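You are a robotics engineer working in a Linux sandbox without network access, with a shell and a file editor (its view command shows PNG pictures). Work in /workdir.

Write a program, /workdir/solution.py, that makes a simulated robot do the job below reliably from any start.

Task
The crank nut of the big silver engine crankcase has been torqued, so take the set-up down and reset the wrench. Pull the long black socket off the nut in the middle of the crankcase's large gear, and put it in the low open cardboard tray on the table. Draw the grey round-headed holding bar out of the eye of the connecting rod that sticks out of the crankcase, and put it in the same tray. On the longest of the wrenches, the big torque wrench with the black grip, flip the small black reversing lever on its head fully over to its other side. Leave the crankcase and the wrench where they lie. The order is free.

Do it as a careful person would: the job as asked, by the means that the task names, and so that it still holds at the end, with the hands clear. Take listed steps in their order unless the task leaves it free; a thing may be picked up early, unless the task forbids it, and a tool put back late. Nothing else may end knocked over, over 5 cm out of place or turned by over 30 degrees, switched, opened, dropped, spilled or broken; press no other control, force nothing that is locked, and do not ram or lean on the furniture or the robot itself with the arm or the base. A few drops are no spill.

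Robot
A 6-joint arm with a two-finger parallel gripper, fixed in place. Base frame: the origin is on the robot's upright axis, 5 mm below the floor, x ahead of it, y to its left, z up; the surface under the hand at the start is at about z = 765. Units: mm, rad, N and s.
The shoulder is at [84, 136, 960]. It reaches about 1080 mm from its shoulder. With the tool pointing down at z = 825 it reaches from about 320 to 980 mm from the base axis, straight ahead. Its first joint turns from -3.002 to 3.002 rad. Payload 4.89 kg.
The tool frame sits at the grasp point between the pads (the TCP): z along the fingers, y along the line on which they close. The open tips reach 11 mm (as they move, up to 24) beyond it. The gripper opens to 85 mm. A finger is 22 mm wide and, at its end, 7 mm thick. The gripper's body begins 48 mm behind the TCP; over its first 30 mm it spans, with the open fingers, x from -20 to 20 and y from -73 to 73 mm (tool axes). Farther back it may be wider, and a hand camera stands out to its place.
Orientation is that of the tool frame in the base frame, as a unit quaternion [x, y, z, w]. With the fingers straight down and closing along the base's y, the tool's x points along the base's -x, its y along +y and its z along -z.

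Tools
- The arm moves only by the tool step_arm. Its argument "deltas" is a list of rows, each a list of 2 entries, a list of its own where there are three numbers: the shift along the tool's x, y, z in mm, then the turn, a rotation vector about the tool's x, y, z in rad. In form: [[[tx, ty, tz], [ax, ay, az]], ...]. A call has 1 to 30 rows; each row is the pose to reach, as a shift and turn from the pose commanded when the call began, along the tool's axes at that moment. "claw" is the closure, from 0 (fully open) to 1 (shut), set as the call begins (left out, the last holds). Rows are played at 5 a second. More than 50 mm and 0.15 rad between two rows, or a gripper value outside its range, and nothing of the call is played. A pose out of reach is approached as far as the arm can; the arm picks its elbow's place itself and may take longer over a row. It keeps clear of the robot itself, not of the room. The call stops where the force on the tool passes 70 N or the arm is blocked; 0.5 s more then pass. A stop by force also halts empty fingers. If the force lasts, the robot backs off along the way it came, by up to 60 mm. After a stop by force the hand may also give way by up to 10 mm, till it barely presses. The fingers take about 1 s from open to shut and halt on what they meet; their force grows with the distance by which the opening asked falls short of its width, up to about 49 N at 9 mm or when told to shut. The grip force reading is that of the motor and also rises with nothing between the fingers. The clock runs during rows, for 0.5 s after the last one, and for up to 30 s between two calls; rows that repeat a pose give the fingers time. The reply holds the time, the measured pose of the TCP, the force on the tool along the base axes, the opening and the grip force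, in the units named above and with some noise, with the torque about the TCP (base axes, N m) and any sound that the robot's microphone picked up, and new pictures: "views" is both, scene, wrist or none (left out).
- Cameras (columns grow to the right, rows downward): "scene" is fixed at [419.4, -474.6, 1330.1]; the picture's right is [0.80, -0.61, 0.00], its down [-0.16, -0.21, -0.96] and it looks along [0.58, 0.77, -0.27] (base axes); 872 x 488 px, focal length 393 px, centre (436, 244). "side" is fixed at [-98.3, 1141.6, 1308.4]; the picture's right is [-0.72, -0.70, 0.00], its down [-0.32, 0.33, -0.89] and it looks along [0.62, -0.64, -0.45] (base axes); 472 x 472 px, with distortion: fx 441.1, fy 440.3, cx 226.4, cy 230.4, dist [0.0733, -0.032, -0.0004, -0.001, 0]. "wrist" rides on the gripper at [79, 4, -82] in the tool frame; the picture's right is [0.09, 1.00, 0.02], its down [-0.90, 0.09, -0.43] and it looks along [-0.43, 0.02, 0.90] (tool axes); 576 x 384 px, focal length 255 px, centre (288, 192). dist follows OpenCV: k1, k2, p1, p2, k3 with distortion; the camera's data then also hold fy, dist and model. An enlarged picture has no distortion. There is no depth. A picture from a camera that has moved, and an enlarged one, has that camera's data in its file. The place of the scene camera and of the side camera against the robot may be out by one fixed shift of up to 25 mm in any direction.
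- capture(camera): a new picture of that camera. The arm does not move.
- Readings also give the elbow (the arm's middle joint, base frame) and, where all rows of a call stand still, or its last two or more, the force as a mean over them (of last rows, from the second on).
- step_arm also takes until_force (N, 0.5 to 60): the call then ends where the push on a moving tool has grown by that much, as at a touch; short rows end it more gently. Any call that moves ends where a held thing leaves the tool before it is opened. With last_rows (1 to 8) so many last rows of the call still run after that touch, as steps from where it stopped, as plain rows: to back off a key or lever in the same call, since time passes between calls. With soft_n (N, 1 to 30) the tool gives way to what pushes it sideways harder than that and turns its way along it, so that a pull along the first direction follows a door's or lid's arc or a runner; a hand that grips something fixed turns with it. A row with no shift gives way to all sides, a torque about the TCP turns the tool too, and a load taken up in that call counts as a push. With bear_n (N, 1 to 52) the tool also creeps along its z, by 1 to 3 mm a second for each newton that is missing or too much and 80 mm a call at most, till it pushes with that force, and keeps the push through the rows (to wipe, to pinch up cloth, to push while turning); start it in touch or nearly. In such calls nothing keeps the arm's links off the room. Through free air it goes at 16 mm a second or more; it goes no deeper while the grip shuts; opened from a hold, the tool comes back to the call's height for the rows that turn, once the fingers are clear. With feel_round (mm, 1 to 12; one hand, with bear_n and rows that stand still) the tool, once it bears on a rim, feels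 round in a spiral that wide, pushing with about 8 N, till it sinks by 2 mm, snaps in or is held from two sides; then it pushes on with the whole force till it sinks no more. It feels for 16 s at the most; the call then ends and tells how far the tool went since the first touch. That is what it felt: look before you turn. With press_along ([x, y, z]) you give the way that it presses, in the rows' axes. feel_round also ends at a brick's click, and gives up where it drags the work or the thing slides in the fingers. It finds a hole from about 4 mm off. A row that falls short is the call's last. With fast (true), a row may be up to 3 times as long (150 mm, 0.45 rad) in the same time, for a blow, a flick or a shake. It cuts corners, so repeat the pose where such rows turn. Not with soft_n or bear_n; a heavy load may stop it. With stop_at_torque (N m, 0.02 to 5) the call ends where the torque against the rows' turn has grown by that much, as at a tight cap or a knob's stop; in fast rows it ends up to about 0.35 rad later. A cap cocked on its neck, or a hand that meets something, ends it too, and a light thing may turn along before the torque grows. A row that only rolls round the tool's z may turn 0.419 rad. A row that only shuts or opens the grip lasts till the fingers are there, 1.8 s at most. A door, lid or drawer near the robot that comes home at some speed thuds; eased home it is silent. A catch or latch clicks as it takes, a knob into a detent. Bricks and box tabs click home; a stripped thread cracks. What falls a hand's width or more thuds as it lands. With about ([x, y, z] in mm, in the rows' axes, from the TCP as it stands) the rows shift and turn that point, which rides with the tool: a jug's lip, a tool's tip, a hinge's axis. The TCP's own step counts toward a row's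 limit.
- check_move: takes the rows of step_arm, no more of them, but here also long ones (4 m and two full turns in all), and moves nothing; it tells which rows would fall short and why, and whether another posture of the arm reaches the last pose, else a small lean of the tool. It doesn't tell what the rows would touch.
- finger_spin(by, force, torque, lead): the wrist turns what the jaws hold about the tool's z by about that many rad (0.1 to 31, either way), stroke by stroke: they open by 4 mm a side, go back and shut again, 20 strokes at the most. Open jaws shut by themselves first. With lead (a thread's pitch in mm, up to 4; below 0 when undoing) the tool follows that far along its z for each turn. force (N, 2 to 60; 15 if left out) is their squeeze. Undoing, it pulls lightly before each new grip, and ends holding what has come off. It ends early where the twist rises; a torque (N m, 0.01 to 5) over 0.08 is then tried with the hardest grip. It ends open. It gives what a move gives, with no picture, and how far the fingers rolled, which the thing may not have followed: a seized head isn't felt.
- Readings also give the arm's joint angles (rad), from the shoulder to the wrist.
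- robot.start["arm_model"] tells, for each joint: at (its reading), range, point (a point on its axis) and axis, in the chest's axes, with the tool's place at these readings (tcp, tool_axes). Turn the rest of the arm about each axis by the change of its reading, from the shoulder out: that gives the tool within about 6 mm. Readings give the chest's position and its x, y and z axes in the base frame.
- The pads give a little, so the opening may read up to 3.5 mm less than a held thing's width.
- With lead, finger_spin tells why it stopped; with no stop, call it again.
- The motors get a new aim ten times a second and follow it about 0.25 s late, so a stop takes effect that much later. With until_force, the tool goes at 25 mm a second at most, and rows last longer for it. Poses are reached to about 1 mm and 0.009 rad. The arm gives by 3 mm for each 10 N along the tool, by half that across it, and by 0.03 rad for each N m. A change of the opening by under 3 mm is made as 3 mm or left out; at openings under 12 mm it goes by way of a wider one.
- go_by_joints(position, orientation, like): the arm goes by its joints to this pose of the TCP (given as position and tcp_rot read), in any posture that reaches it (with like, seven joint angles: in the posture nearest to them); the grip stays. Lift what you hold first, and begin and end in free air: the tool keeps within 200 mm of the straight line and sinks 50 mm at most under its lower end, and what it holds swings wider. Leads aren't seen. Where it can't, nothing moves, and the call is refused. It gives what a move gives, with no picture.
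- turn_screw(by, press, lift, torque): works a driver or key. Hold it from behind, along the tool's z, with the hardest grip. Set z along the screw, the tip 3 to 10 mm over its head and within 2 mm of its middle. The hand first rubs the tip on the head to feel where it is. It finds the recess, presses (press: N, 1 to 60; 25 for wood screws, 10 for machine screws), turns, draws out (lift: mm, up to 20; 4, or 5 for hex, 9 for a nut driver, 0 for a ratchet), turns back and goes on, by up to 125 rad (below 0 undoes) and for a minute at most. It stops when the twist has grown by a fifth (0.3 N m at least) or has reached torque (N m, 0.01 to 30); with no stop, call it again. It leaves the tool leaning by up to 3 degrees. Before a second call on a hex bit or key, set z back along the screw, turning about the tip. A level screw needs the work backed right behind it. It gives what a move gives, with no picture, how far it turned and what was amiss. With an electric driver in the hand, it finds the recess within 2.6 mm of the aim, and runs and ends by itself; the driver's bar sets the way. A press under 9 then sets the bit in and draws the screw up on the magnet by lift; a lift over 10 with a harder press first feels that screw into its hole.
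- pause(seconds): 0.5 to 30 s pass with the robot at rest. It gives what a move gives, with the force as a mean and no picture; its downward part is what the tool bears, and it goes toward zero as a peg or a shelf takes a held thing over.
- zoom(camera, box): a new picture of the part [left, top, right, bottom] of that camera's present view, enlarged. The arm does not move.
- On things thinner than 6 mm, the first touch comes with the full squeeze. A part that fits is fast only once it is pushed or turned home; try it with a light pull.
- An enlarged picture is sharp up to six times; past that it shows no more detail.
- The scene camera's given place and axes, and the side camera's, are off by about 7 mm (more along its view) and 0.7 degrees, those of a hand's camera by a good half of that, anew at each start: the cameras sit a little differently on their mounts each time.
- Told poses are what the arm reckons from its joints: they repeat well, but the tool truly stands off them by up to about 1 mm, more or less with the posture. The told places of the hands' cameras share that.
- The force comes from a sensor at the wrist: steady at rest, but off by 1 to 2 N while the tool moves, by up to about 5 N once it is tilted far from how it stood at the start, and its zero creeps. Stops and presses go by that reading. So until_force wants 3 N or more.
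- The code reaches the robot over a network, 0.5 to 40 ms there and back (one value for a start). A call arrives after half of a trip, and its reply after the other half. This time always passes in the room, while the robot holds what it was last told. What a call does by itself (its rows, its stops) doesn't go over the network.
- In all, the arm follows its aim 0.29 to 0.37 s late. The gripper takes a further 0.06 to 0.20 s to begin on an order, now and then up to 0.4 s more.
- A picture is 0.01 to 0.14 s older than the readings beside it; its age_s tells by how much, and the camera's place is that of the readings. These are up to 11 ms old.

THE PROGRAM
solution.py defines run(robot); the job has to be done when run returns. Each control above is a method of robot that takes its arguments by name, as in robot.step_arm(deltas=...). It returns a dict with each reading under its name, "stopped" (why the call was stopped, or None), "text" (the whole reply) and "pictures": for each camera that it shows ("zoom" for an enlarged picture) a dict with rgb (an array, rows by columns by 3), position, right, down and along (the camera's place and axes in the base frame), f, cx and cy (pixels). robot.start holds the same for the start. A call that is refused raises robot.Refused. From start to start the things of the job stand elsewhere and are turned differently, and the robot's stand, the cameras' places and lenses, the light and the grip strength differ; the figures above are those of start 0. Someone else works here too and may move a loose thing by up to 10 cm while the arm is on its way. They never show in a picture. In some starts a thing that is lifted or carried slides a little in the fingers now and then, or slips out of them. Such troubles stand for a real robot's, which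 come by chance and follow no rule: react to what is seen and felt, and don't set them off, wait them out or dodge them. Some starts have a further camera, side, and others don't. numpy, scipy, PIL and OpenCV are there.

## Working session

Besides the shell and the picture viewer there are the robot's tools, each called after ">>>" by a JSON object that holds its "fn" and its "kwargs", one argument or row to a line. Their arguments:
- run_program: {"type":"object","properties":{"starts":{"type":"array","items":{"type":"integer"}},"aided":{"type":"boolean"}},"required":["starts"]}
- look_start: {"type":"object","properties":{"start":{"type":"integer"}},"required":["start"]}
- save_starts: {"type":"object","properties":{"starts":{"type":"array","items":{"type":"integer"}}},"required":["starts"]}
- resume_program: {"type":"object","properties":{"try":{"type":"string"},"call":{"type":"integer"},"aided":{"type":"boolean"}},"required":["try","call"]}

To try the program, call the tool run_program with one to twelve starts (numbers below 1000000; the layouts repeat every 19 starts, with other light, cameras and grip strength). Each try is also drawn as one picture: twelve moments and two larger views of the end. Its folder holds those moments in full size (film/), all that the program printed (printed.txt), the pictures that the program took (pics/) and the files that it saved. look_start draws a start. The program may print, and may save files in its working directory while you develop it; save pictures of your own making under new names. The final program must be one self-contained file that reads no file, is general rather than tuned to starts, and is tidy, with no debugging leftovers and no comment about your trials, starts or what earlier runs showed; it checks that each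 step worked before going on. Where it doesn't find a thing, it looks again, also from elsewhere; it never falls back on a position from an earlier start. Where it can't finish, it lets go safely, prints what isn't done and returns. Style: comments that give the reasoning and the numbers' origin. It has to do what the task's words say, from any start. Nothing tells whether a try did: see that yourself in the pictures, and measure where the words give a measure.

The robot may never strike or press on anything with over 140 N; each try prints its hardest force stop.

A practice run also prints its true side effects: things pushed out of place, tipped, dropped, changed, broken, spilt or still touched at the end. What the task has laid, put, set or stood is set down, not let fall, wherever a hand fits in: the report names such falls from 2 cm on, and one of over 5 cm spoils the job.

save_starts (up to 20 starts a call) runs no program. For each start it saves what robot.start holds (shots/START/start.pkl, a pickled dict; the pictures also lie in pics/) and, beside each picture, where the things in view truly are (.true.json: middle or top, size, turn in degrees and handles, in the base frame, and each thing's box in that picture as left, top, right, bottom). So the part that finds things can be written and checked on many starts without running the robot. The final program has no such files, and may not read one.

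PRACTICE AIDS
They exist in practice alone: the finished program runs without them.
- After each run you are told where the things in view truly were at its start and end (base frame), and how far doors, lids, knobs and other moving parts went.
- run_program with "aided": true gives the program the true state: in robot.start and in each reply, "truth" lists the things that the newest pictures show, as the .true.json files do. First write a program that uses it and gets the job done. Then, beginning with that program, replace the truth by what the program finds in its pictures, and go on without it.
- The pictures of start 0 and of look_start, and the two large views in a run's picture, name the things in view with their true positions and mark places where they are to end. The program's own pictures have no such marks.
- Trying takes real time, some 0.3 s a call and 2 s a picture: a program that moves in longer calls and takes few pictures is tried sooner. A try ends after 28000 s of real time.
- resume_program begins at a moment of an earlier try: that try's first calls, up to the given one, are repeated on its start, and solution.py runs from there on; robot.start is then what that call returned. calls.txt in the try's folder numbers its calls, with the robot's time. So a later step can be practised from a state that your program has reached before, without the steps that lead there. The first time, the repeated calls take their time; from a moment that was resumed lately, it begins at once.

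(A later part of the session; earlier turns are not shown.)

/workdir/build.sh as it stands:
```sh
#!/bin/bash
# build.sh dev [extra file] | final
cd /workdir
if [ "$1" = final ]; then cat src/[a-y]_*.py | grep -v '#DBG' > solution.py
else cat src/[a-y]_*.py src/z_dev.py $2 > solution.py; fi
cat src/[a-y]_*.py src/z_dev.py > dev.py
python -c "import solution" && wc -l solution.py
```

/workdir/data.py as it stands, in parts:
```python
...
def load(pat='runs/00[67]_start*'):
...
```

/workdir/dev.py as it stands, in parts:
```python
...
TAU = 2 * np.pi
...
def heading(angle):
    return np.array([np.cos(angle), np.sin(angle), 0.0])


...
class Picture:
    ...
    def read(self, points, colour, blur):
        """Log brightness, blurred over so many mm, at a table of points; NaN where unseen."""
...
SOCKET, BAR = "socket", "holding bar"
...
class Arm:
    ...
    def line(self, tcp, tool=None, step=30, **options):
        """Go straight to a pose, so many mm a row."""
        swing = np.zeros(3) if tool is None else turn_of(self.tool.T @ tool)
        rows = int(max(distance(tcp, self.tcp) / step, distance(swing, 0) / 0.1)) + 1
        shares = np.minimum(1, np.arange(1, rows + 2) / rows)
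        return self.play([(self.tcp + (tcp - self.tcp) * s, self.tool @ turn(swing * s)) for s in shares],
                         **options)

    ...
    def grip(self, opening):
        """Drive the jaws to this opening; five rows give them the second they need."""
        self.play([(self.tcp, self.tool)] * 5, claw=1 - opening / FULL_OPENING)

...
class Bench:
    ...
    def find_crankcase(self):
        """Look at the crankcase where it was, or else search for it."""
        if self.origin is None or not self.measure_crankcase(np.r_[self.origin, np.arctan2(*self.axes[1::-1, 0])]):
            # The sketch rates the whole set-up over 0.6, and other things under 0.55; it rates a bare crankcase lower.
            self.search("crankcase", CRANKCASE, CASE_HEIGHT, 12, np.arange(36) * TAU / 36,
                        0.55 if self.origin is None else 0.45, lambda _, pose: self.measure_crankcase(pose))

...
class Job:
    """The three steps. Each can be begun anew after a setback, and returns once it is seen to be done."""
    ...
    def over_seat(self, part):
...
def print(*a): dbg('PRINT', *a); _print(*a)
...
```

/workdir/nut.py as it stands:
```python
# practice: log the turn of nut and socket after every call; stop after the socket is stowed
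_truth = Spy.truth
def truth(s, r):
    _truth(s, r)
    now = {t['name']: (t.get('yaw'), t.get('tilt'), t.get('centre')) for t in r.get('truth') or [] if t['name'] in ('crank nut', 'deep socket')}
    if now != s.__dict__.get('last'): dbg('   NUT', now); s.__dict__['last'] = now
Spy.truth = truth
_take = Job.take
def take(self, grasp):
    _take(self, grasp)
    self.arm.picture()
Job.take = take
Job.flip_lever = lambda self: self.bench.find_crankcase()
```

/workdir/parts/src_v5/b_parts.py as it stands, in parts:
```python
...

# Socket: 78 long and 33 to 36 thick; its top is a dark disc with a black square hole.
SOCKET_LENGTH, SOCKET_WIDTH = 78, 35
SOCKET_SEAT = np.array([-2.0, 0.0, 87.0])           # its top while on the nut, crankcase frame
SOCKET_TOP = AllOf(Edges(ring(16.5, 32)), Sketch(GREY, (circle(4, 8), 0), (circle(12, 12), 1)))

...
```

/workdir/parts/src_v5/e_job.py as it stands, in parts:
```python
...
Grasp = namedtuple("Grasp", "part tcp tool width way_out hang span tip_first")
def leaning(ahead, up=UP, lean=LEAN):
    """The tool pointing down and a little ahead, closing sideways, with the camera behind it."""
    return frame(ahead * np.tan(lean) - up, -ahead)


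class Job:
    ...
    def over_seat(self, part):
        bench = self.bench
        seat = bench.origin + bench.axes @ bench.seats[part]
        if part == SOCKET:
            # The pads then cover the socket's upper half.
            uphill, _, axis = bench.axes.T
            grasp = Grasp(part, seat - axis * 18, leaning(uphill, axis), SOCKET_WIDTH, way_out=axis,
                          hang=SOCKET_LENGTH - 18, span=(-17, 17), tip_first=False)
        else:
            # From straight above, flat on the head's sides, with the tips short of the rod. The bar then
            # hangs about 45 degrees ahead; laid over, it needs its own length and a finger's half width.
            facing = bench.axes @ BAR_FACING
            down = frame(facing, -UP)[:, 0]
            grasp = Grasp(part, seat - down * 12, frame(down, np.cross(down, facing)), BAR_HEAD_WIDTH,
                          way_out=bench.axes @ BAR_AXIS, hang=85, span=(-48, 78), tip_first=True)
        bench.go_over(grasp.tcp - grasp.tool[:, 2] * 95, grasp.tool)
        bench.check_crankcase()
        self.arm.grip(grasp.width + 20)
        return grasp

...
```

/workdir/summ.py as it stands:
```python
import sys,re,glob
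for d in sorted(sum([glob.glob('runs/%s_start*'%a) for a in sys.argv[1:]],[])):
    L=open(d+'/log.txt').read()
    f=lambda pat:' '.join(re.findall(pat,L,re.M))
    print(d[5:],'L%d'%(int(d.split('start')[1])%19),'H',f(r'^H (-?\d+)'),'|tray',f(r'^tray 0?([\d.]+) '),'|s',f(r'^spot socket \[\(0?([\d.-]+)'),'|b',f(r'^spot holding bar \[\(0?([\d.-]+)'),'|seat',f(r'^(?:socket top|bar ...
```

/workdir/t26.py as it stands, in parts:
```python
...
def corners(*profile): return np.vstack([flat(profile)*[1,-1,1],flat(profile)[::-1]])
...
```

```bash
cd /workdir && python - <<'E'
p='src/e_job.py'; s=open(p).read()
old="""            # The pads then cover the socket's upper half.
            uphill, _, axis = bench.axes.T
            grasp = Grasp(part, seat - axis * 18, leaning(uphill, axis), SOCKET_WIDTH, way_out=axis,
                          hang=SOCKET_LENGTH - 18, span=(-17, 17), tip_first=False)
"""
new="""            # The pads cover the socket's upper half and lie on two flats, so that it does not twist the nut.
            axis = bench.axes[:, 2]
            grasp = Grasp(part, seat - axis * 18, leaning(bench.axes @ SOCKET_FLATS, axis), SOCKET_WIDTH,
                          way_out=axis, hang=SOCKET_LENGTH - 18, span=(-17, 17), tip_first=False)
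"""
assert old in s
open(p,'w').write(s.replace(old,new))
p='src/b_parts.py'; s=open(p).read()
old="""# Socket: 78 long and 33 to 36 thick; its top is a dark disc with a black square hole.
SOCKET_LENGTH, SOCKET_WIDTH = 78, 35
SOCKET_SEAT = np.array([-2.0, 0.0, 87.0])           # its top while on the nut, crankcase frame
"""
new="""# Socket: 78 long, 33 across its eight flats and 36 across the corners. Its top is a dark disc
# with a black square hole.
SOCKET_LENGTH, SOCKET_WIDTH = 78, 34
SOCKET_SEAT = np.array([-2.0, 0.0, 87.0])           # its top while on the nut, crankcase frame
SOCKET_FLATS = heading(TAU / 16)                    # the way in which two of its flats run there
"""
assert old in s
open(p,'w').write(s.replace(old,new))
E
./build.sh dev nut.py
```

```text
1246 solution.py
```

>>> {"fn": "run_program", "kwargs": {
  "starts": [481516,30014,2,11],
  "aided": true
}}

```text
start 481516: the program ran to its end; ended at 158 s after 84 calls; force stops 0; side effects: none; picture: runs/035_start481516/film.png
truly, at the start (base frame, mm): deep socket middle [758.0, 240.0, 952.0], turned -105.0 degrees; card tray top [368.0, 790.0, 755.0], turned -173.0 degrees; crank holding bar middle [762.0, 137.0, 890.0], turned -108.0 degrees; lube cap middle [526.0, 173.0, 843.0], turned 59.0 degrees; large starter gear middle [780.0, 231.0, 908.0], turned to 0.0 degrees (shut 0.0, open 360.0); assembly lube bottle middle [526.0, 173.0, 798.0], turned 59.0 degrees; connecting rod middle [772.0, 169.0, 868.0], turned to -12.3 degrees (shut 0.0, open 360.0); large torque wrench setting grip middle [574.0, 106.0, 770.0], turned to 0.0 degrees (shut 0.0, open 270.0); small idler gear middle [837.0, 258.0, 928.0], turned to -0.0 degrees (shut 0.0, open 360.0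); crankshaft middle [798.0, 224.0, 867.0], turned to -0.2 degrees (shut 0.0, open 360.0); cam chain middle [730.0, 137.0, 800.0], turned to -3.1 degrees (shut -100.0, open 100.0); cam chain middle [751.0, 136.0, 810.0], turned to -5.5 degrees (shut -100.0, open 100.0); cam chain middle [775.0, 135.0, 821.0], turned to 1.4 degrees (shut -100.0, open 100.0); cam chain middle [801.0, 134.0, 834.0], turned to -1.5 degrees (shut -100.0, open 100.0); chain tensioner guide middle [827.0, 88.0, 866.0], turned to -0.0 degrees (shut 0.0, open 12.0); bottle cap middle [894.0, 38.0, 940.0], turned -31.0 degrees
truly, at the end (base frame, mm): deep socket middle [408.0, 823.0, 794.0], turned -23.0 degrees; card tray top [368.0, 790.0, 755.0], turned -173.0 degrees; crank holding bar middle [329.0, 782.0, 770.0], turned 7.0 degrees; large torque wrench reversing lever middle [718.0, 439.0, 778.0], turned to -0.0 degrees (shut 0.0, open 50.0); crank nut middle [773.0, 234.0, 922.0], turned -110.0 degrees; large starter gear middle [780.0, 232.0, 908.0], turned to 0.0 degrees (shut 0.0, open 360.0); connecting rod middle [773.0, 171.0, 868.0], turned to -7.0 degrees (shut 0.0, open 360.0); small idler gear middle [837.0, 258.0, 928.0], turned to -0.0 degrees (shut 0.0, open 360.0); chain tensioner guide middle [827.0, 88.0, 866.0], turned to -0.0 degrees (shut 0.0, open 12.0); crankshaft middle [798.0, 224.0, 867.0], turned to -5.6 degrees (shut 0.0, open 360.0); bottle cap middle [894.0, 38.0, 940.0], turned -31.0 degrees; cam chain middle [801.0, 134.0, 834.0], turned to -1.5 degrees (shut -100.0, open 100.0); cam chain middle [775.0, 135.0, 821.0], turned to 1.4 degrees (shut -100.0, open 100.0); cam chain middle [751.0, 136.0, 810.0], turned to -5.6 degrees (shut -100.0, open 100.0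); cam chain middle [730.0, 137.0, 800.0], turned to -3.1 degrees (shut -100.0, open 100.0); lube cap middle [526.0, 173.0, 843.0], turned 59.0 degrees
truly, parts that move: large starter gear turns from 0 (shut) to 360 (open) degrees: 0 at the start, 0 to 0 on the way, 0 at the end; connecting rod turns from 0 (shut) to 360 (open) degrees: -12.3 at the start, -12.3 to -7 on the way, -7 at the end; large torque wrench setting grip turns from 0 (shut) to 270 (open) degrees: 0 at the start, 0 to 0 on the way, 0 at the end; small idler gear turns from 0 (shut) to 360 (open) degrees: -0 at the start, -0 to -0 on the way, -0 at the end; crankshaft turns from 0 (shut) to 360 (open) degrees: -0.2 at the start, -5.6 to -0.2 on the way, -5.6 at the end; cam chain turns from -100 (shut) to 100 (open) degrees: -3.1 at the start, -3.1 to -3.1 on the way, -3.1 at the end; cam chain turns from -100 (shut) to 100 (open) degrees: -5.5 at the start, -5.5 to -5.5 on the way, -5.5 at the end; cam chain turns from -100 (shut) to 100 (open) degrees: 1.4 at the start, 1.4 to 1.4 on the way, 1.4 at the end
Done: socket and bar are in the tray, and the lever is over.

start 30014: the program ran to its end; ended at 161 s after 90 calls; force stops 0; side effects: none; picture: runs/035_start30014/film.png
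truly, at the start (base frame, mm): deep socket middle [586.0, 650.0, 963.0], turned -69.0 degrees; card tray top [116.0, 578.0, 767.0], turned 38.0 degrees; crank holding bar middle [650.0, 568.0, 901.0], turned -73.0 degrees; large torque wrench reversing lever middle [437.0, 788.0, 789.0], turned to -0.0 degrees (shut 0.0, open 50.0)
truly, at the end (base frame, mm): deep socket middle [133.0, 627.0, 805.0], turned 20.0 degrees; card tray top [116.0, 578.0, 766.0], turned 38.0 degrees; crank holding bar middle [81.0, 548.0, 781.0], turned 38.0 degrees; large torque wrench reversing lever middle [437.0, 788.0, 789.0], turned to -0.0 degrees (shut 0.0, open 50.0); crank nut middle [602.0, 654.0, 933.0], turned -69.0 degrees; large starter gear middle [609.0, 655.0, 919.0], turned to 0.0 degrees (shut 0.0, open 360.0); connecting rod middle [639.0, 600.0, 879.0], turned to -12.3 degrees (shut 0.0, open 360.0); chain tensioner guide middle [731.0, 566.0, 877.0], turned to -0.0 degrees (shut 0.0, open 12.0); lid middle [398.0, 413.0, 978.0], turned 157.0 degrees; small idler gear middle [640.0, 711.0, 939.0], turned to -0.0 degrees (shut 0.0, open 360.0); crankshaft middle [628.0, 660.0, 878.0], turned to -0.2 degrees (shut 0.0, open 360.0); cam chain middle [683.0, 589.0, 844.0], turned to -1.5 degrees (shut -100.0, open 100.0); cam chain middle [661.0, 574.0, 832.0], turned to 1.4 degrees (shut -100.0, open 100.0); cam chain middle [641.0, 561.0, 821.0], turned to -5.6 degrees (shut -100.0, open 100.0); bottle cap middle [832.0, 571.0, 951.0], turned 2.0 degrees; cam chain middle [623.0, 550.0, 811.0], turned to -3.1 degrees (shut -100.0, open 100.0)
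truly, parts that move: large torque wrench reversing lever turns from 0 (shut) to 50 (open) degrees: -0 at the start, -0 to -0 on the way, -0 at the end; large starter gear turns from 0 (shut) to 360 (open) degrees: 0 at the start, 0 to 0 on the way, 0 at the end; small idler gear turns from 0 (shut) to 360 (open) degrees: -0 at the start, -0 to -0 on the way, -0 at the end; crankshaft turns from 0 (shut) to 360 (open) degrees: -0.2 at the start, -0.2 to -0.2 on the way, -0.2 at the end; connecting rod turns from 0 (shut) to 360 (open) degrees: -12.3 at the start, -12.3 to -12.2 on the way, -12.3 at the end; cam chain turns from -100 (shut) to 100 (open) degrees: -1.5 at the start, -1.5 to -1.5 on the way, -1.5 at the end; cam chain turns from -100 (shut) to 100 (open) degrees: 1.4 at the start, 1.4 to 1.4 on the way, 1.4 at the end; cam chain turns from -100 (shut) to 100 (open) degrees: -5.5 at the start, -5.6 to -5.5 on the way, -5.6 at the end
Done: socket and bar are in the tray, and the lever is over.

start 2: the program ran to its end; ended at 148 s after 80 calls; force stops 0; side effects: none; picture: runs/035_start2/film.png
truly, at the start (base frame, mm): deep socket middle [245.0, -770.0, 964.0], turned 160.0 degrees; card tray top [664.0, -489.0, 767.0], turned -100.0 degrees; crank holding bar middle [141.0, -765.0, 902.0], turned 156.0 degrees; large torque wrench reversing lever middle [447.0, -748.0, 790.0], turned to -0.0 degrees (shut 0.0, open 50.0); large starter gear middle [234.0, -791.0, 920.0], turned to 0.0 degrees (shut 0.0, open 360.0); connecting rod middle [173.0, -778.0, 880.0], turned to -12.3 degrees (shut 0.0, open 360.0); large torque wrench setting grip middle [128.0, -575.0, 782.0], turned to 0.0 degrees (shut 0.0, open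 270.0); cam chain middle [145.0, -732.0, 812.0], turned to -3.1 degrees (shut -100.0, open 100.0); cam chain middle [142.0, -753.0, 822.0], turned to -5.5 degrees (shut -100.0, open 100.0); cam chain middle [139.0, -777.0, 833.0], turned to 1.4 degrees (shut -100.0, open 100.0); chain tensioner guide middle [87.0, -825.0, 878.0], turned to -0.0 degrees (shut 0.0, open 12.0); crankshaft middle [225.0, -809.0, 879.0], turned to -0.2 degrees (shut 0.0, open 360.0); small idler gear middle [256.0, -851.0, 940.0], turned to -0.0 degrees (shut 0.0, open 360.0); cam chain middle [135.0, -803.0, 845.0], turned to -1.5 degrees (shut -100.0, open 100.0); bottle cap middle [34.0, -923.0, 952.0], turned 172.0 degrees; hand guard bracket middle [335.0, -361.0, 812.0], turned 179.0 degrees
truly, at the end (base frame, mm): deep socket middle [685.0, -537.0, 806.0], turned -127.0 degrees; card tray top [664.0, -489.0, 767.0], turned -100.0 degrees; crank holding bar middle [667.0, -454.0, 782.0], turned -100.0 degrees; large torque wrench reversing lever middle [447.0, -748.0, 790.0], turned to -0.0 degrees (shut 0.0, open 50.0); crank nut middle [238.0, -784.0, 934.0], turned 155.0 degrees; large starter gear middle [234.0, -790.0, 920.0], turned to 0.0 degrees (shut 0.0, open 360.0); connecting rod middle [175.0, -778.0, 880.0], turned to -7.4 degrees (shut 0.0, open 360.0); small idler gear middle [255.0, -850.0, 940.0], turned to -0.0 degrees (shut 0.0, open 360.0); chain tensioner guide middle [87.0, -824.0, 878.0], turned to -0.0 degrees (shut 0.0, open 12.0); crankshaft middle [225.0, -808.0, 879.0], turned to -5.1 degrees (shut 0.0, open 360.0); cam chain middle [135.0, -803.0, 845.0], turned to -1.5 degrees (shut -100.0, open 100.0); cam chain middle [139.0, -777.0, 833.0],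 turned to 1.4 degrees (shut -100.0, open 100.0); cam chain middle [142.0, -753.0, 822.0], turned to -5.6 degrees (shut -100.0, open 100.0); cam chain middle [145.0, -732.0, 812.0], turned to -3.1 degrees (shut -100.0, open 100.0); bottle cap middle [34.0, -923.0, 952.0], turned 172.0 degrees; large torque wrench setting grip middle [128.0, -575.0, 782.0], turned to 0.0 degrees (shut 0.0, open 270.0)
truly, parts that move: large torque wrench reversing lever turns from 0 (shut) to 50 (open) degrees: -0 at the start, -0 to -0 on the way, -0 at the end; large starter gear turns from 0 (shut) to 360 (open) degrees: 0 at the start, 0 to 0 on the way, 0 at the end; connecting rod turns from 0 (shut) to 360 (open) degrees: -12.3 at the start, -12.3 to -7.4 on the way, -7.4 at the end; large torque wrench setting grip turns from 0 (shut) to 270 (open) degrees: 0 at the start, 0 to 0 on the way, 0 at the end; cam chain turns from -100 (shut) to 100 (open) degrees: -3.1 at the start, -3.1 to -3.1 on the way, -3.1 at the end; cam chain turns from -100 (shut) to 100 (open) degrees: -5.5 at the start, -5.5 to -5.5 on the way, -5.5 at the end; cam chain turns from -100 (shut) to 100 (open) degrees: 1.4 at the start, 1.4 to 1.4 on the way, 1.4 at the end; chain tensioner guide turns from 0 (shut) to 12 (open) degrees: -0 at the start, -0 to -0 on the way, -0 at the end
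Done: socket and bar are in the tray, and the lever is over.

start 11: the program ran to its end; ended at 155 s after 81 calls; force stops 0; side effects: none; picture: runs/035_start11/film.png
truly, at the start (base frame, mm): deep socket middle [849.0, 193.0, 961.0], turned -112.0 degrees; card tray top [633.0, 715.0, 764.0], turned 1.0 degrees; crank holding bar middle [840.0, 90.0, 899.0], turned -116.0 degrees; large torque wrench reversing lever middle [833.0, 395.0, 787.0], turned to -0.0 degrees (shut 0.0, open 50.0); measuring jug middle [492.0, 440.0, 833.0], turned 60.0 degrees
truly, at the end (base frame, mm): deep socket middle [675.0, 745.0, 803.0], turned -18.0 degrees; card tray top [633.0, 715.0, 764.0], turned 1.0 degrees; crank holding bar middle [583.0, 709.0, 779.0], turned 2.0 degrees; large torque wrench reversing lever middle [833.0, 395.0, 787.0], turned to -0.0 degrees (shut 0.0, open 50.0); crank nut middle [863.0, 185.0, 930.0], turned -112.0 degrees; large starter gear middle [869.0, 182.0, 916.0], turned to 0.0 degrees (shut 0.0, open 360.0); connecting rod middle [854.0, 120.0, 877.0], turned to -12.2 degrees (shut 0.0, open 360.0); lube cap middle [807.0, 1.0, 851.0], turned 107.0 degrees; chain tensioner guide middle [899.0, 33.0, 874.0], turned to -0.0 degrees (shut 0.0, open 12.0); small idler gear middle [930.0, 201.0, 937.0], turned to -0.0 degrees (shut 0.0, open 360.0); crankshaft middle [887.0, 172.0, 876.0], turned to -0.2 degrees (shut 0.0, open 360.0); cam chain middle [879.0, 82.0, 842.0], turned to -1.5 degrees (shut -100.0, open 100.0); cam chain middle [853.0, 86.0, 830.0], turned to 1.4 degrees (shut -100.0, open 100.0); cam chain middle [829.0, 90.0, 818.0], turned to -5.6 degrees (shut -100.0, open 100.0); bottle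 cap middle [984.0, -38.0, 948.0], turned -125.0 degrees; cam chain middle [808.0, 94.0, 808.0], turned to -3.1 degrees (shut -100.0, open 100.0)
truly, parts that move: large torque wrench reversing lever turns from 0 (shut) to 50 (open) degrees: -0 at the start, -0 to -0 on the way, -0 at the end; large starter gear turns from 0 (shut) to 360 (open) degrees: 0 at the start, 0 to 0 on the way, 0 at the end; small idler gear turns from 0 (shut) to 360 (open) degrees: -0 at the start, -0 to -0 on the way, -0 at the end; crankshaft turns from 0 (shut) to 360 (open) degrees: -0.2 at the start, -0.2 to -0.2 on the way, -0.2 at the end; connecting rod turns from 0 (shut) to 360 (open) degrees: -12.3 at the start, -12.3 to -12.2 on the way, -12.2 at the end; cam chain turns from -100 (shut) to 100 (open) degrees: -1.5 at the start, -1.5 to -1.5 on the way, -1.5 at the end; chain tensioner guide turns from 0 (shut) to 12 (open) degrees: -0 at the start, -0 to -0 on the way, -0 at the end; cam chain turns from -100 (shut) to 100 (open) degrees: 1.4 at the start, 1.4 to 1.4 on the way, 1.4 at the end
Done: socket and bar are in the tray, and the lever is over.
```

```bash
cd /workdir && python summ.py 035; for s in 481516 2; do echo == $s; grep -n "NUT\|claw\|check case\|until_force': 55" runs/035_start$s/log.txt | cut -c1-200 | head -40; done
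```

```text
035_start11 L11 H 60 80 34 |tray .51 .50 .54 .52 .55 |s .68 .72 .71 |b .54 |seat .59 .90 .12 .41 |chk .78 .70 |head  |lev  |g ['49']  
035_start2 L2 H 59 88 36 |tray .54 .54 .59 .57 .59 |s .61 .64 .58 |b .47 |seat .64 .85 .13 .41 |chk .77 .70 |head  |lev  |g ['79']  
035_start30014 L13 H 57 91 36 |tray .57 .54 .61 .58 .60 |s .58 .59 .53 |b .36 |seat .59 .90 .13 .40 |chk .46 .68 |head  |lev  |g ['38']  
035_start481516 L18 H 59 80 33 |tray .63 .63 .64 .64 .61 |s .63 .65 .66 |b .58 |seat .58 .88 .15 .39 |chk .75 .66 |head  |lev  |g ['87']  
== 481516
4:   NUT {'deep socket': (-105.0, 152, [758.0, 240.0, 952.0])}
12:   NUT {'deep socket': (-105.0, 152, [758.0, 240.0, 952.0]), 'crank nut': (-105.0, 27, [773.0, 234.0, 922.0])}
22:   NUT {'deep socket': (-105.0, 152, [758.0, 240.0, 952.0])}
45:check case 0.75 [ 1.01 -0.23  0.    0.  ]
46:  #30 t=45.4 n=5 {'claw': 0.3647058823529412} [689.1, 259.5, 1041.3] F [2.4, 0.7, -0.5] w 54.40 g 0.10 
49:   NUT {'deep socket': (-112.0, 153, [759.0, 240.0, 952.0])}
50:  #32 t=52.7 n=5 {'claw': 1.0} [751.6, 243.6, 970.8] F [5.1, -2.0, 1.1] w 32.80 g 87.10 
52:   NUT {'deep socket': (-114.0, 153, [733.0, 251.0, 1005.0])}
53:  #33 t=55.9 n=13 {'until_force': 55} [725.8, 254.2, 1023.7] F [2.8, 0.5, -3.3] w 32.80 g 86.40 
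55:   NUT {'deep socket': (-114.0, 153, [699.0, 264.0, 1076.0])}
57:   NUT {'deep socket': (-114.0, 153, [699.0, 264.0, 1076.0]), 'crank nut': (-110.0, 27, [773.0, 234.0, 922.0])}
60:   NUT {'deep socket': (-35.0, 161, [310.0, 761.0, 1164.0])}
65:   NUT {'deep socket': (-17.0, 180, [403.0, 808.0, 1071.0])}
68:   NUT {'deep socket': (-19.0, 180, [409.0, 823.0, 865.0])}
71:   NUT {'deep socket': (-22.0, 180, [408.0, 823.0, 794.0])}
74:   NUT {'deep socket': (-23.0, 180, [408.0, 823.0, 794.0])}
75:  #42 t=74.0 n=5 {'claw': 0.44705882352941173} [409.3, 823.4, 816.1] F [0.1, 0.7, 1.8] w 47.20 g 0.00 
82:   NUT {'deep socket': (-23.0, 180, [408.0, 823.0, 794.0]), 'crank nut': (-110.0, 27, [773.0, 234.0, 922.0])}
85:check case 0.66 [-0.38 -1.99  0.    0.  ]
86:  #51 t=89.6 n=5 {'claw': 0.5176470588235293} [745.2, 144.6, 1028.9] F [-0.1, 0.1, 0.5] w 41.20 g 0.10 
89:  #53 t=97.1 n=5 {'claw': 1.0} [745.1, 144.5, 933.8] F [-0.6, -2.6, 1.1] w 20.90 g 86.70 
91:  #54 t=100.5 n=14 {'until_force': 55} [714.4, 159.7, 983.5] F [0.3, -0.2, -2.3] w 20.90 g 86.60 
98:   NUT {'deep socket': (-23.0, 180, [408.0, 823.0, 794.0])}
110:  #64 t=120.3 n=5 {'claw': 0.7764705882352941} [332.1, 773.4, 836.6] F [-0.4, 0.4, 1.9] w 20.90 g 20.50 
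114:  #66 t=127.0 n=5 {'claw': 0.5294117647058824} [334.6, 747.3, 791.1] F [-0.2, 1.1, 1.7] w 40.90 g 0.00 
123:   NUT {'deep socket': (-23.0, 180, [408.0, 823.0, 794.0]), 'crank nut': (-110.0, 27, [773.0, 234.0, 922.0])}
== 2
4:   NUT {'deep socket': (160.0, 152, [245.0, -770.0, 964.0])}
12:   NUT {'deep socket': (160.0, 152, [245.0, -770.0, 964.0]), 'crank nut': (160.0, 27, [238.0, -784.0, 934.0])}
17:   NUT {'deep socket': (160.0, 152, [245.0, -770.0, 964.0])}
40:check case 0.77 [0.94 0.   0.   0.  ]
41:  #26 t=41.1 n=5 {'claw': 0.3647058823529412} [269.0, -702.9, 1053.4] F [-0.4, -1.4, 1.0] w 54.20 g 0.20 
44:   NUT {'deep socket': (157.0, 153, [245.0, -770.0, 964.0])}
45:  #28 t=48.3 n=5 {'claw': 1.0} [248.8, -762.0, 980.8] F [-4.5, -0.7, 1.6] w 34.40 g 79.90 
47:   NUT {'deep socket': (149.0, 152, [258.0, -747.0, 1017.0])}
48:  #29 t=51.7 n=14 {'until_force': 55} [261.6, -737.4, 1033.8] F [-0.2, -1.3, -2.1] w 32.90 g 79.80 
50:   NUT {'deep socket': (149.0, 152, [274.0, -716.0, 1089.0])}
52:   NUT {'deep socket': (149.0, 152, [274.0, -716.0, 1089.0]), 'crank nut': (155.0, 27, [238.0, -784.0, 934.0])}
55:   NUT {'deep socket': (-145.0, 163, [657.0, -424.0, 1177.0])}
60:   NUT {'deep socket': (-126.0, 178, [683.0, -535.0, 1082.0])}
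63:   NUT {'deep socket': (-126.0, 178, [684.0, -535.0, 878.0])}
66:   NUT {'deep socket': (-126.0, 179, [683.0, -536.0, 807.0])}
69:   NUT {'deep socket': (-127.0, 180, [684.0, -536.0, 806.0])}
70:  #38 t=68.8 n=5 {'claw': 0.44705882352941173} [680.7, -536.0, 826.5] F [0.6, -0.2, -0.5] w 46.80 g 0.00 
77:   NUT {'deep socket': (-127.0, 180, [684.0, -536.0, 806.0]), 'crank nut': (155.0, 27, [238.0, -784.0, 934.0])}
80:check case 0.70 [ 0.45 -1.5   0.    0.  ]
81:  #47 t=83.3 n=5 {'claw': 0.5176470588235293} [150.9, -746.7, 1039.5] F [-0.1, -0.1, -0.3] w 40.90 g 0.10 
84:  #49 t=90.3 n=5 {'claw': 1.0} [150.4, -746.7, 944.8] F [-0.1, -0.2, 0.3] w 20.80 g 79.80 
86:  #50 t=93.5 n=13 {'until_force': 55} [167.6, -718.4, 994.7] F [-0.2, -0.6, -3.0] w 20.80 g 79.40 
93:   NUT {'deep socket': (-127.0, 180, [684.0, -536.0, 806.0])}
105:   NUT {'deep socket': (-127.0, 180, [684.0, -537.0, 806.0])}
106:  #60 t=111.8 n=5 {'claw': 0.7764705882352941} [655.2, -451.5, 855.0] F [0.0, 0.2, -0.7] w 20.80 g 23.30 
108:   NUT {'deep socket': (-127.0, 180, [685.0, -537.0, 806.0])}
111:  #62 t=118.5 n=5 {'claw': 0.5294117647058824} [631.1, -447.8, 803.2] F [0.3, 0.0, -0.9] w 40.30 g 0.10 
120:   NUT {'deep socket': (-127.0, 180, [685.0, -537.0, 806.0]), 'crank nut': (155.0, 27, [238.0, -784.0, 934.0])}
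```

```bash
cd /workdir && for s in 30014 11; do echo == $s; grep -n "NUT\|claw\|check case\|until_force': 55" runs/035_start$s/log.txt | cut -c1-200 | sed -n 1,18p; done; ls shots | head -3; python - <<'E'
import json,glob
f=sorted(glob.glob('shots/*/pics/*.true.json'))[0]
for t in json.load(open(f)):
    if 'socket' in str(t) or 'nut' in str(t): print(t)
E
```

```text
== 30014
4:   NUT {'deep socket': (-69.0, 152, [586.0, 650.0, 963.0])}
18:   NUT {'deep socket': (-69.0, 152, [586.0, 650.0, 963.0]), 'crank nut': (-69.0, 27, [602.0, 654.0, 933.0])}
23:   NUT {'deep socket': (-69.0, 152, [586.0, 650.0, 963.0])}
51:check case 0.46 [ 0.37 -0.01  0.    0.  ]
52:  #36 t=53.2 n=5 {'claw': 0.3647058823529412} [519.3, 626.0, 1050.8] F [1.7, -1.5, 0.8] w 54.40 g 0.00 
55:  #38 t=60.0 n=5 {'claw': 1.0} [576.7, 647.5, 979.3] F [1.1, -1.3, 1.2] w 34.90 g 38.90 
57:   NUT {'deep socket': (-70.0, 152, [560.0, 644.0, 1016.0])}
58:  #39 t=63.4 n=14 {'until_force': 55} [550.4, 641.4, 1032.2] F [2.5, -0.6, -2.1] w 34.90 g 38.90 
60:   NUT {'deep socket': (-70.0, 152, [525.0, 636.0, 1088.0])}
62:   NUT {'deep socket': (-70.0, 152, [525.0, 636.0, 1088.0]), 'crank nut': (-69.0, 27, [602.0, 654.0, 933.0])}
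65:   NUT {'deep socket': (-11.0, 161, [74.0, 536.0, 1167.0])}
70:   NUT {'deep socket': (21.0, 179, [135.0, 626.0, 1084.0])}
72:   NUT {}
76:  #48 t=80.9 n=5 {'claw': 0.44705882352941173} [134.4, 625.2, 824.4] F [-0.5, -0.6, 1.1] w 46.80 g 0.10 
79:   NUT {'deep socket': (20.0, 180, [133.0, 626.0, 805.0])}
85:   NUT {'deep socket': (20.0, 180, [133.0, 626.0, 805.0]), 'crank nut': (-69.0, 27, [602.0, 654.0, 933.0])}
88:check case 0.68 [ 0.34 -1.51  0.    0.  ]
89:  #57 t=95.8 n=5 {'claw': 0.5176470588235293} [629.3, 563.1, 1039.6] F [-0.1, -0.8, 1.2] w 40.70 g 0.10 
== 11
4:   NUT {'deep socket': (-112.0, 152, [849.0, 193.0, 961.0])}
11:   NUT {'deep socket': (-112.0, 152, [849.0, 193.0, 961.0]), 'crank nut': (-112.0, 27, [863.0, 185.0, 930.0])}
17:   NUT {'deep socket': (-112.0, 152, [849.0, 193.0, 961.0])}
41:check case 0.78 [0.9  0.66 0.   0.  ]
42:  #27 t=43.1 n=5 {'claw': 0.3647058823529412} [783.8, 220.0, 1050.7] F [-0.8, 0.2, 0.5] w 54.40 g 0.10 
45:  #29 t=50.0 n=5 {'claw': 1.0} [842.7, 197.5, 979.7] F [-0.8, 0.4, 1.0] w 34.80 g 49.90 
47:   NUT {'deep socket': (-112.0, 152, [825.0, 206.0, 1014.0])}
48:  #30 t=53.3 n=13 {'until_force': 55} [819.1, 211.0, 1033.3] F [-0.9, -0.2, -2.0] w 34.80 g 50.00 
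50:   NUT {'deep socket': (-112.0, 152, [793.0, 224.0, 1085.0])}
52:   NUT {'deep socket': (-112.0, 152, [793.0, 224.0, 1085.0]), 'crank nut': (-112.0, 27, [863.0, 185.0, 930.0])}
55:   NUT {'deep socket': (-49.0, 163, [553.0, 659.0, 1156.0])}
59:   NUT {}
64:  #39 t=71.5 n=5 {'claw': 0.44705882352941173} [671.1, 742.4, 825.4] F [0.9, -0.1, 0.9] w 47.20 g 0.10 
69:   NUT {'deep socket': (-18.0, 180, [675.0, 745.0, 803.0])}
73:   NUT {'deep socket': (-18.0, 180, [675.0, 745.0, 803.0]), 'crank nut': (-112.0, 27, [863.0, 185.0, 930.0])}
76:check case 0.70 [ 0.29 -1.45  0.    0.  ]
77:  #48 t=87.0 n=5 {'claw': 0.5176470588235293} [822.6, 99.8, 1038.5] F [0.2, -0.4, 0.0] w 41.20 g 0.10 
80:  #50 t=94.1 n=5 {'claw': 1.0} [823.5, 98.9, 942.7] F [-1.1, -3.1, 0.9] w 20.80 g 49.70 
0
1
10
```

```bash
cd /workdir && cat > flats.py <<'E'
# practice: width of the seated socket against the hand's roll, in a light grip
def _run(robot):
    job = Job(robot); arm, bench = job.arm, job.bench
    bench.find_crankcase()
    g = job.over_seat(SOCKET)
    axis = bench.axes[:, 2]
    def yaw():
        r = robot.capture(camera='wrist')
        return [(t['name'], t.get('yaw')) for t in r['truth'] if t['name'] in ('deep socket',)]
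    print('case yaw', np.degrees(np.arctan2(*bench.axes[1::-1, 0])), np.degrees(np.arctan2(*-bench.axes[1::-1, 1])), yaw())
    for deg in (12, 10, 8, 14, 16, 6, 4, 18, 20, 2, 0, -3, -6, -10, -14, -18, -22):
        tool = leaning(bench.axes @ heading(np.radians(deg)), axis)
        arm.line(g.tcp, tool, step=5, until_force=8)
        arm.grip(32)
        print(deg, arm.opening, arm.reading['grasp_force'], yaw())
        arm.grip(46)
E
./build.sh dev flats.py
```

```text
1249 solution.py
```

>>> {"fn": "run_program", "kwargs": {
  "starts": [2004],
  "aided": true
}}

```text
start 2004: the program ran to its end; ended at 148 s after 90 calls; force stops 0; side effects: the hand isn't clear of deep socket; picture: runs/036_start2004/film.png
truly, at the start (base frame, mm): deep socket middle [784.0, 162.0, 956.0], turned -111.0 degrees; card tray top [503.0, 761.0, 760.0], turned 133.0 degrees; crank holding bar middle [777.0, 59.0, 894.0], turned -115.0 degrees; large torque wrench reversing lever middle [765.0, 364.0, 782.0], turned to -0.0 degrees (shut 0.0, open 50.0); funnel middle [485.0, 440.0, 818.0], turned 91.0 degrees
truly, at the end (base frame, mm): deep socket middle [782.0, 163.0, 956.0], turned -111.0 degrees; card tray top [503.0, 761.0, 760.0], turned 133.0 degrees; crank holding bar middle [777.0, 59.0, 894.0], turned -115.0 degrees; large torque wrench reversing lever middle [765.0, 364.0, 782.0], turned to -0.0 degrees (shut 0.0, open 50.0); large starter gear middle [805.0, 151.0, 912.0], turned to 0.0 degrees (shut 0.0, open 360.0); small idler gear middle [865.0, 171.0, 933.0], turned to -0.0 degrees (shut 0.0, open 360.0); crankshaft middle [822.0, 142.0, 872.0], turned to -0.3 degrees (shut 0.0, open 360.0); connecting rod middle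 [791.0, 90.0, 873.0], turned to -12.2 degrees (shut 0.0, open 360.0); engine crankcase middle [879.0, 282.0, 849.0], turned -111.0 degrees; cam chain middle [816.0, 52.0, 838.0], turned to -1.6 degrees (shut -100.0, open 100.0); cam chain middle [790.0, 55.0, 825.0], turned to 1.5 degrees (shut -100.0, open 100.0); cam chain middle [766.0, 59.0, 814.0], turned to -5.6 degrees (shut -100.0, open 100.0); cam chain middle [745.0, 63.0, 804.0], turned to -3.1 degrees (shut -100.0, open 100.0); chain tensioner guide middle [836.0, 3.0, 870.0], turned to -0.0 degrees (shut 0.0, open 12.0); large torque wrench middle [708.0, 259.0, 770.0], turned -120.0 degrees; stubby inspection lamp middle [886.0, 66.0, 776.0], turned 150.0 degrees
truly, parts that move: large torque wrench reversing lever turns from 0 (shut) to 50 (open) degrees: -0 at the start, -0 to -0 on the way, -0 at the end; large starter gear turns from 0 (shut) to 360 (open) degrees: 0 at the start, 0 to 0 on the way, 0 at the end; small idler gear turns from 0 (shut) to 360 (open) degrees: -0 at the start, -0 to -0 on the way, -0 at the end; crankshaft turns from 0 (shut) to 360 (open) degrees: -0.2 at the start, -0.3 to -0.2 on the way, -0.3 at the end; connecting rod turns from 0 (shut) to 360 (open) degrees: -12.3 at the start, -12.3 to -12.2 on the way, -12.2 at the end; cam chain turns from -100 (shut) to 100 (open) degrees: -1.5 at the start, -1.6 to -1.5 on the way, -1.6 at the end; cam chain turns from -100 (shut) to 100 (open) degrees: 1.4 at the start, 1.4 to 1.5 on the way, 1.5 at the end; chain tensioner guide turns from 0 (shut) to 12 (open) degrees: -0 at the start, -0 to -0 on the way, -0 at the end
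case yaw -28.31507449511854 -118.32149828554189 [('deep socket', -111.0)]
12 35.9 19.3 [('deep socket', -112.0)]
10 35.9 19.8 [('deep socket', -111.0)]
8 35.9 19.5 [('deep socket', -112.0)]
14 35.9 19.8 [('deep socket', -112.0)]
16 35.5 19.3 [('deep socket', -111.0)]
6 35.9 18.8 [('deep socket', -112.0)]
4 35.9 19.6 [('deep socket', -112.0)]
18 35.5 19.6 [('deep socket', -111.0)]
20 35.1 18.9 [('deep socket', -112.0)]
2 35.9 19.6 [('deep socket', -111.0)]
0 35.5 19.1 [('deep socket', -111.0)]
-3 35.5 6.4 [('deep socket', -112.0)]
-6 35.1 4.4 [('deep socket', -111.0)]
-10 34.0 4.7 [('deep socket', -111.0)]
-14 33.2 1.9 [('deep socket', -111.0)]
-18 32.9 0.5 [('deep socket', -112.0)]
-22 32.5 1.8 [('deep socket', -112.0)]
```

```bash
cd /workdir && sed -i 's|^SOCKET_FLATS = heading(TAU / 16)                    # the way in which two of its flats run there|SOCKET_FLATS = heading(0.53)                        # the way in which two of its flats run there|' src/b_parts.py && grep -n SOCKET_FLATS src/*.py && ./build.sh dev nut.py
```

```text
src/b_parts.py:34:SOCKET_FLATS = heading(0.53)                        # the way in which two of its flats run there
src/e_job.py:84:            grasp = Grasp(part, seat - axis * 18, leaning(bench.axes @ SOCKET_FLATS, axis), SOCKET_WIDTH,
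1246 solution.py
```

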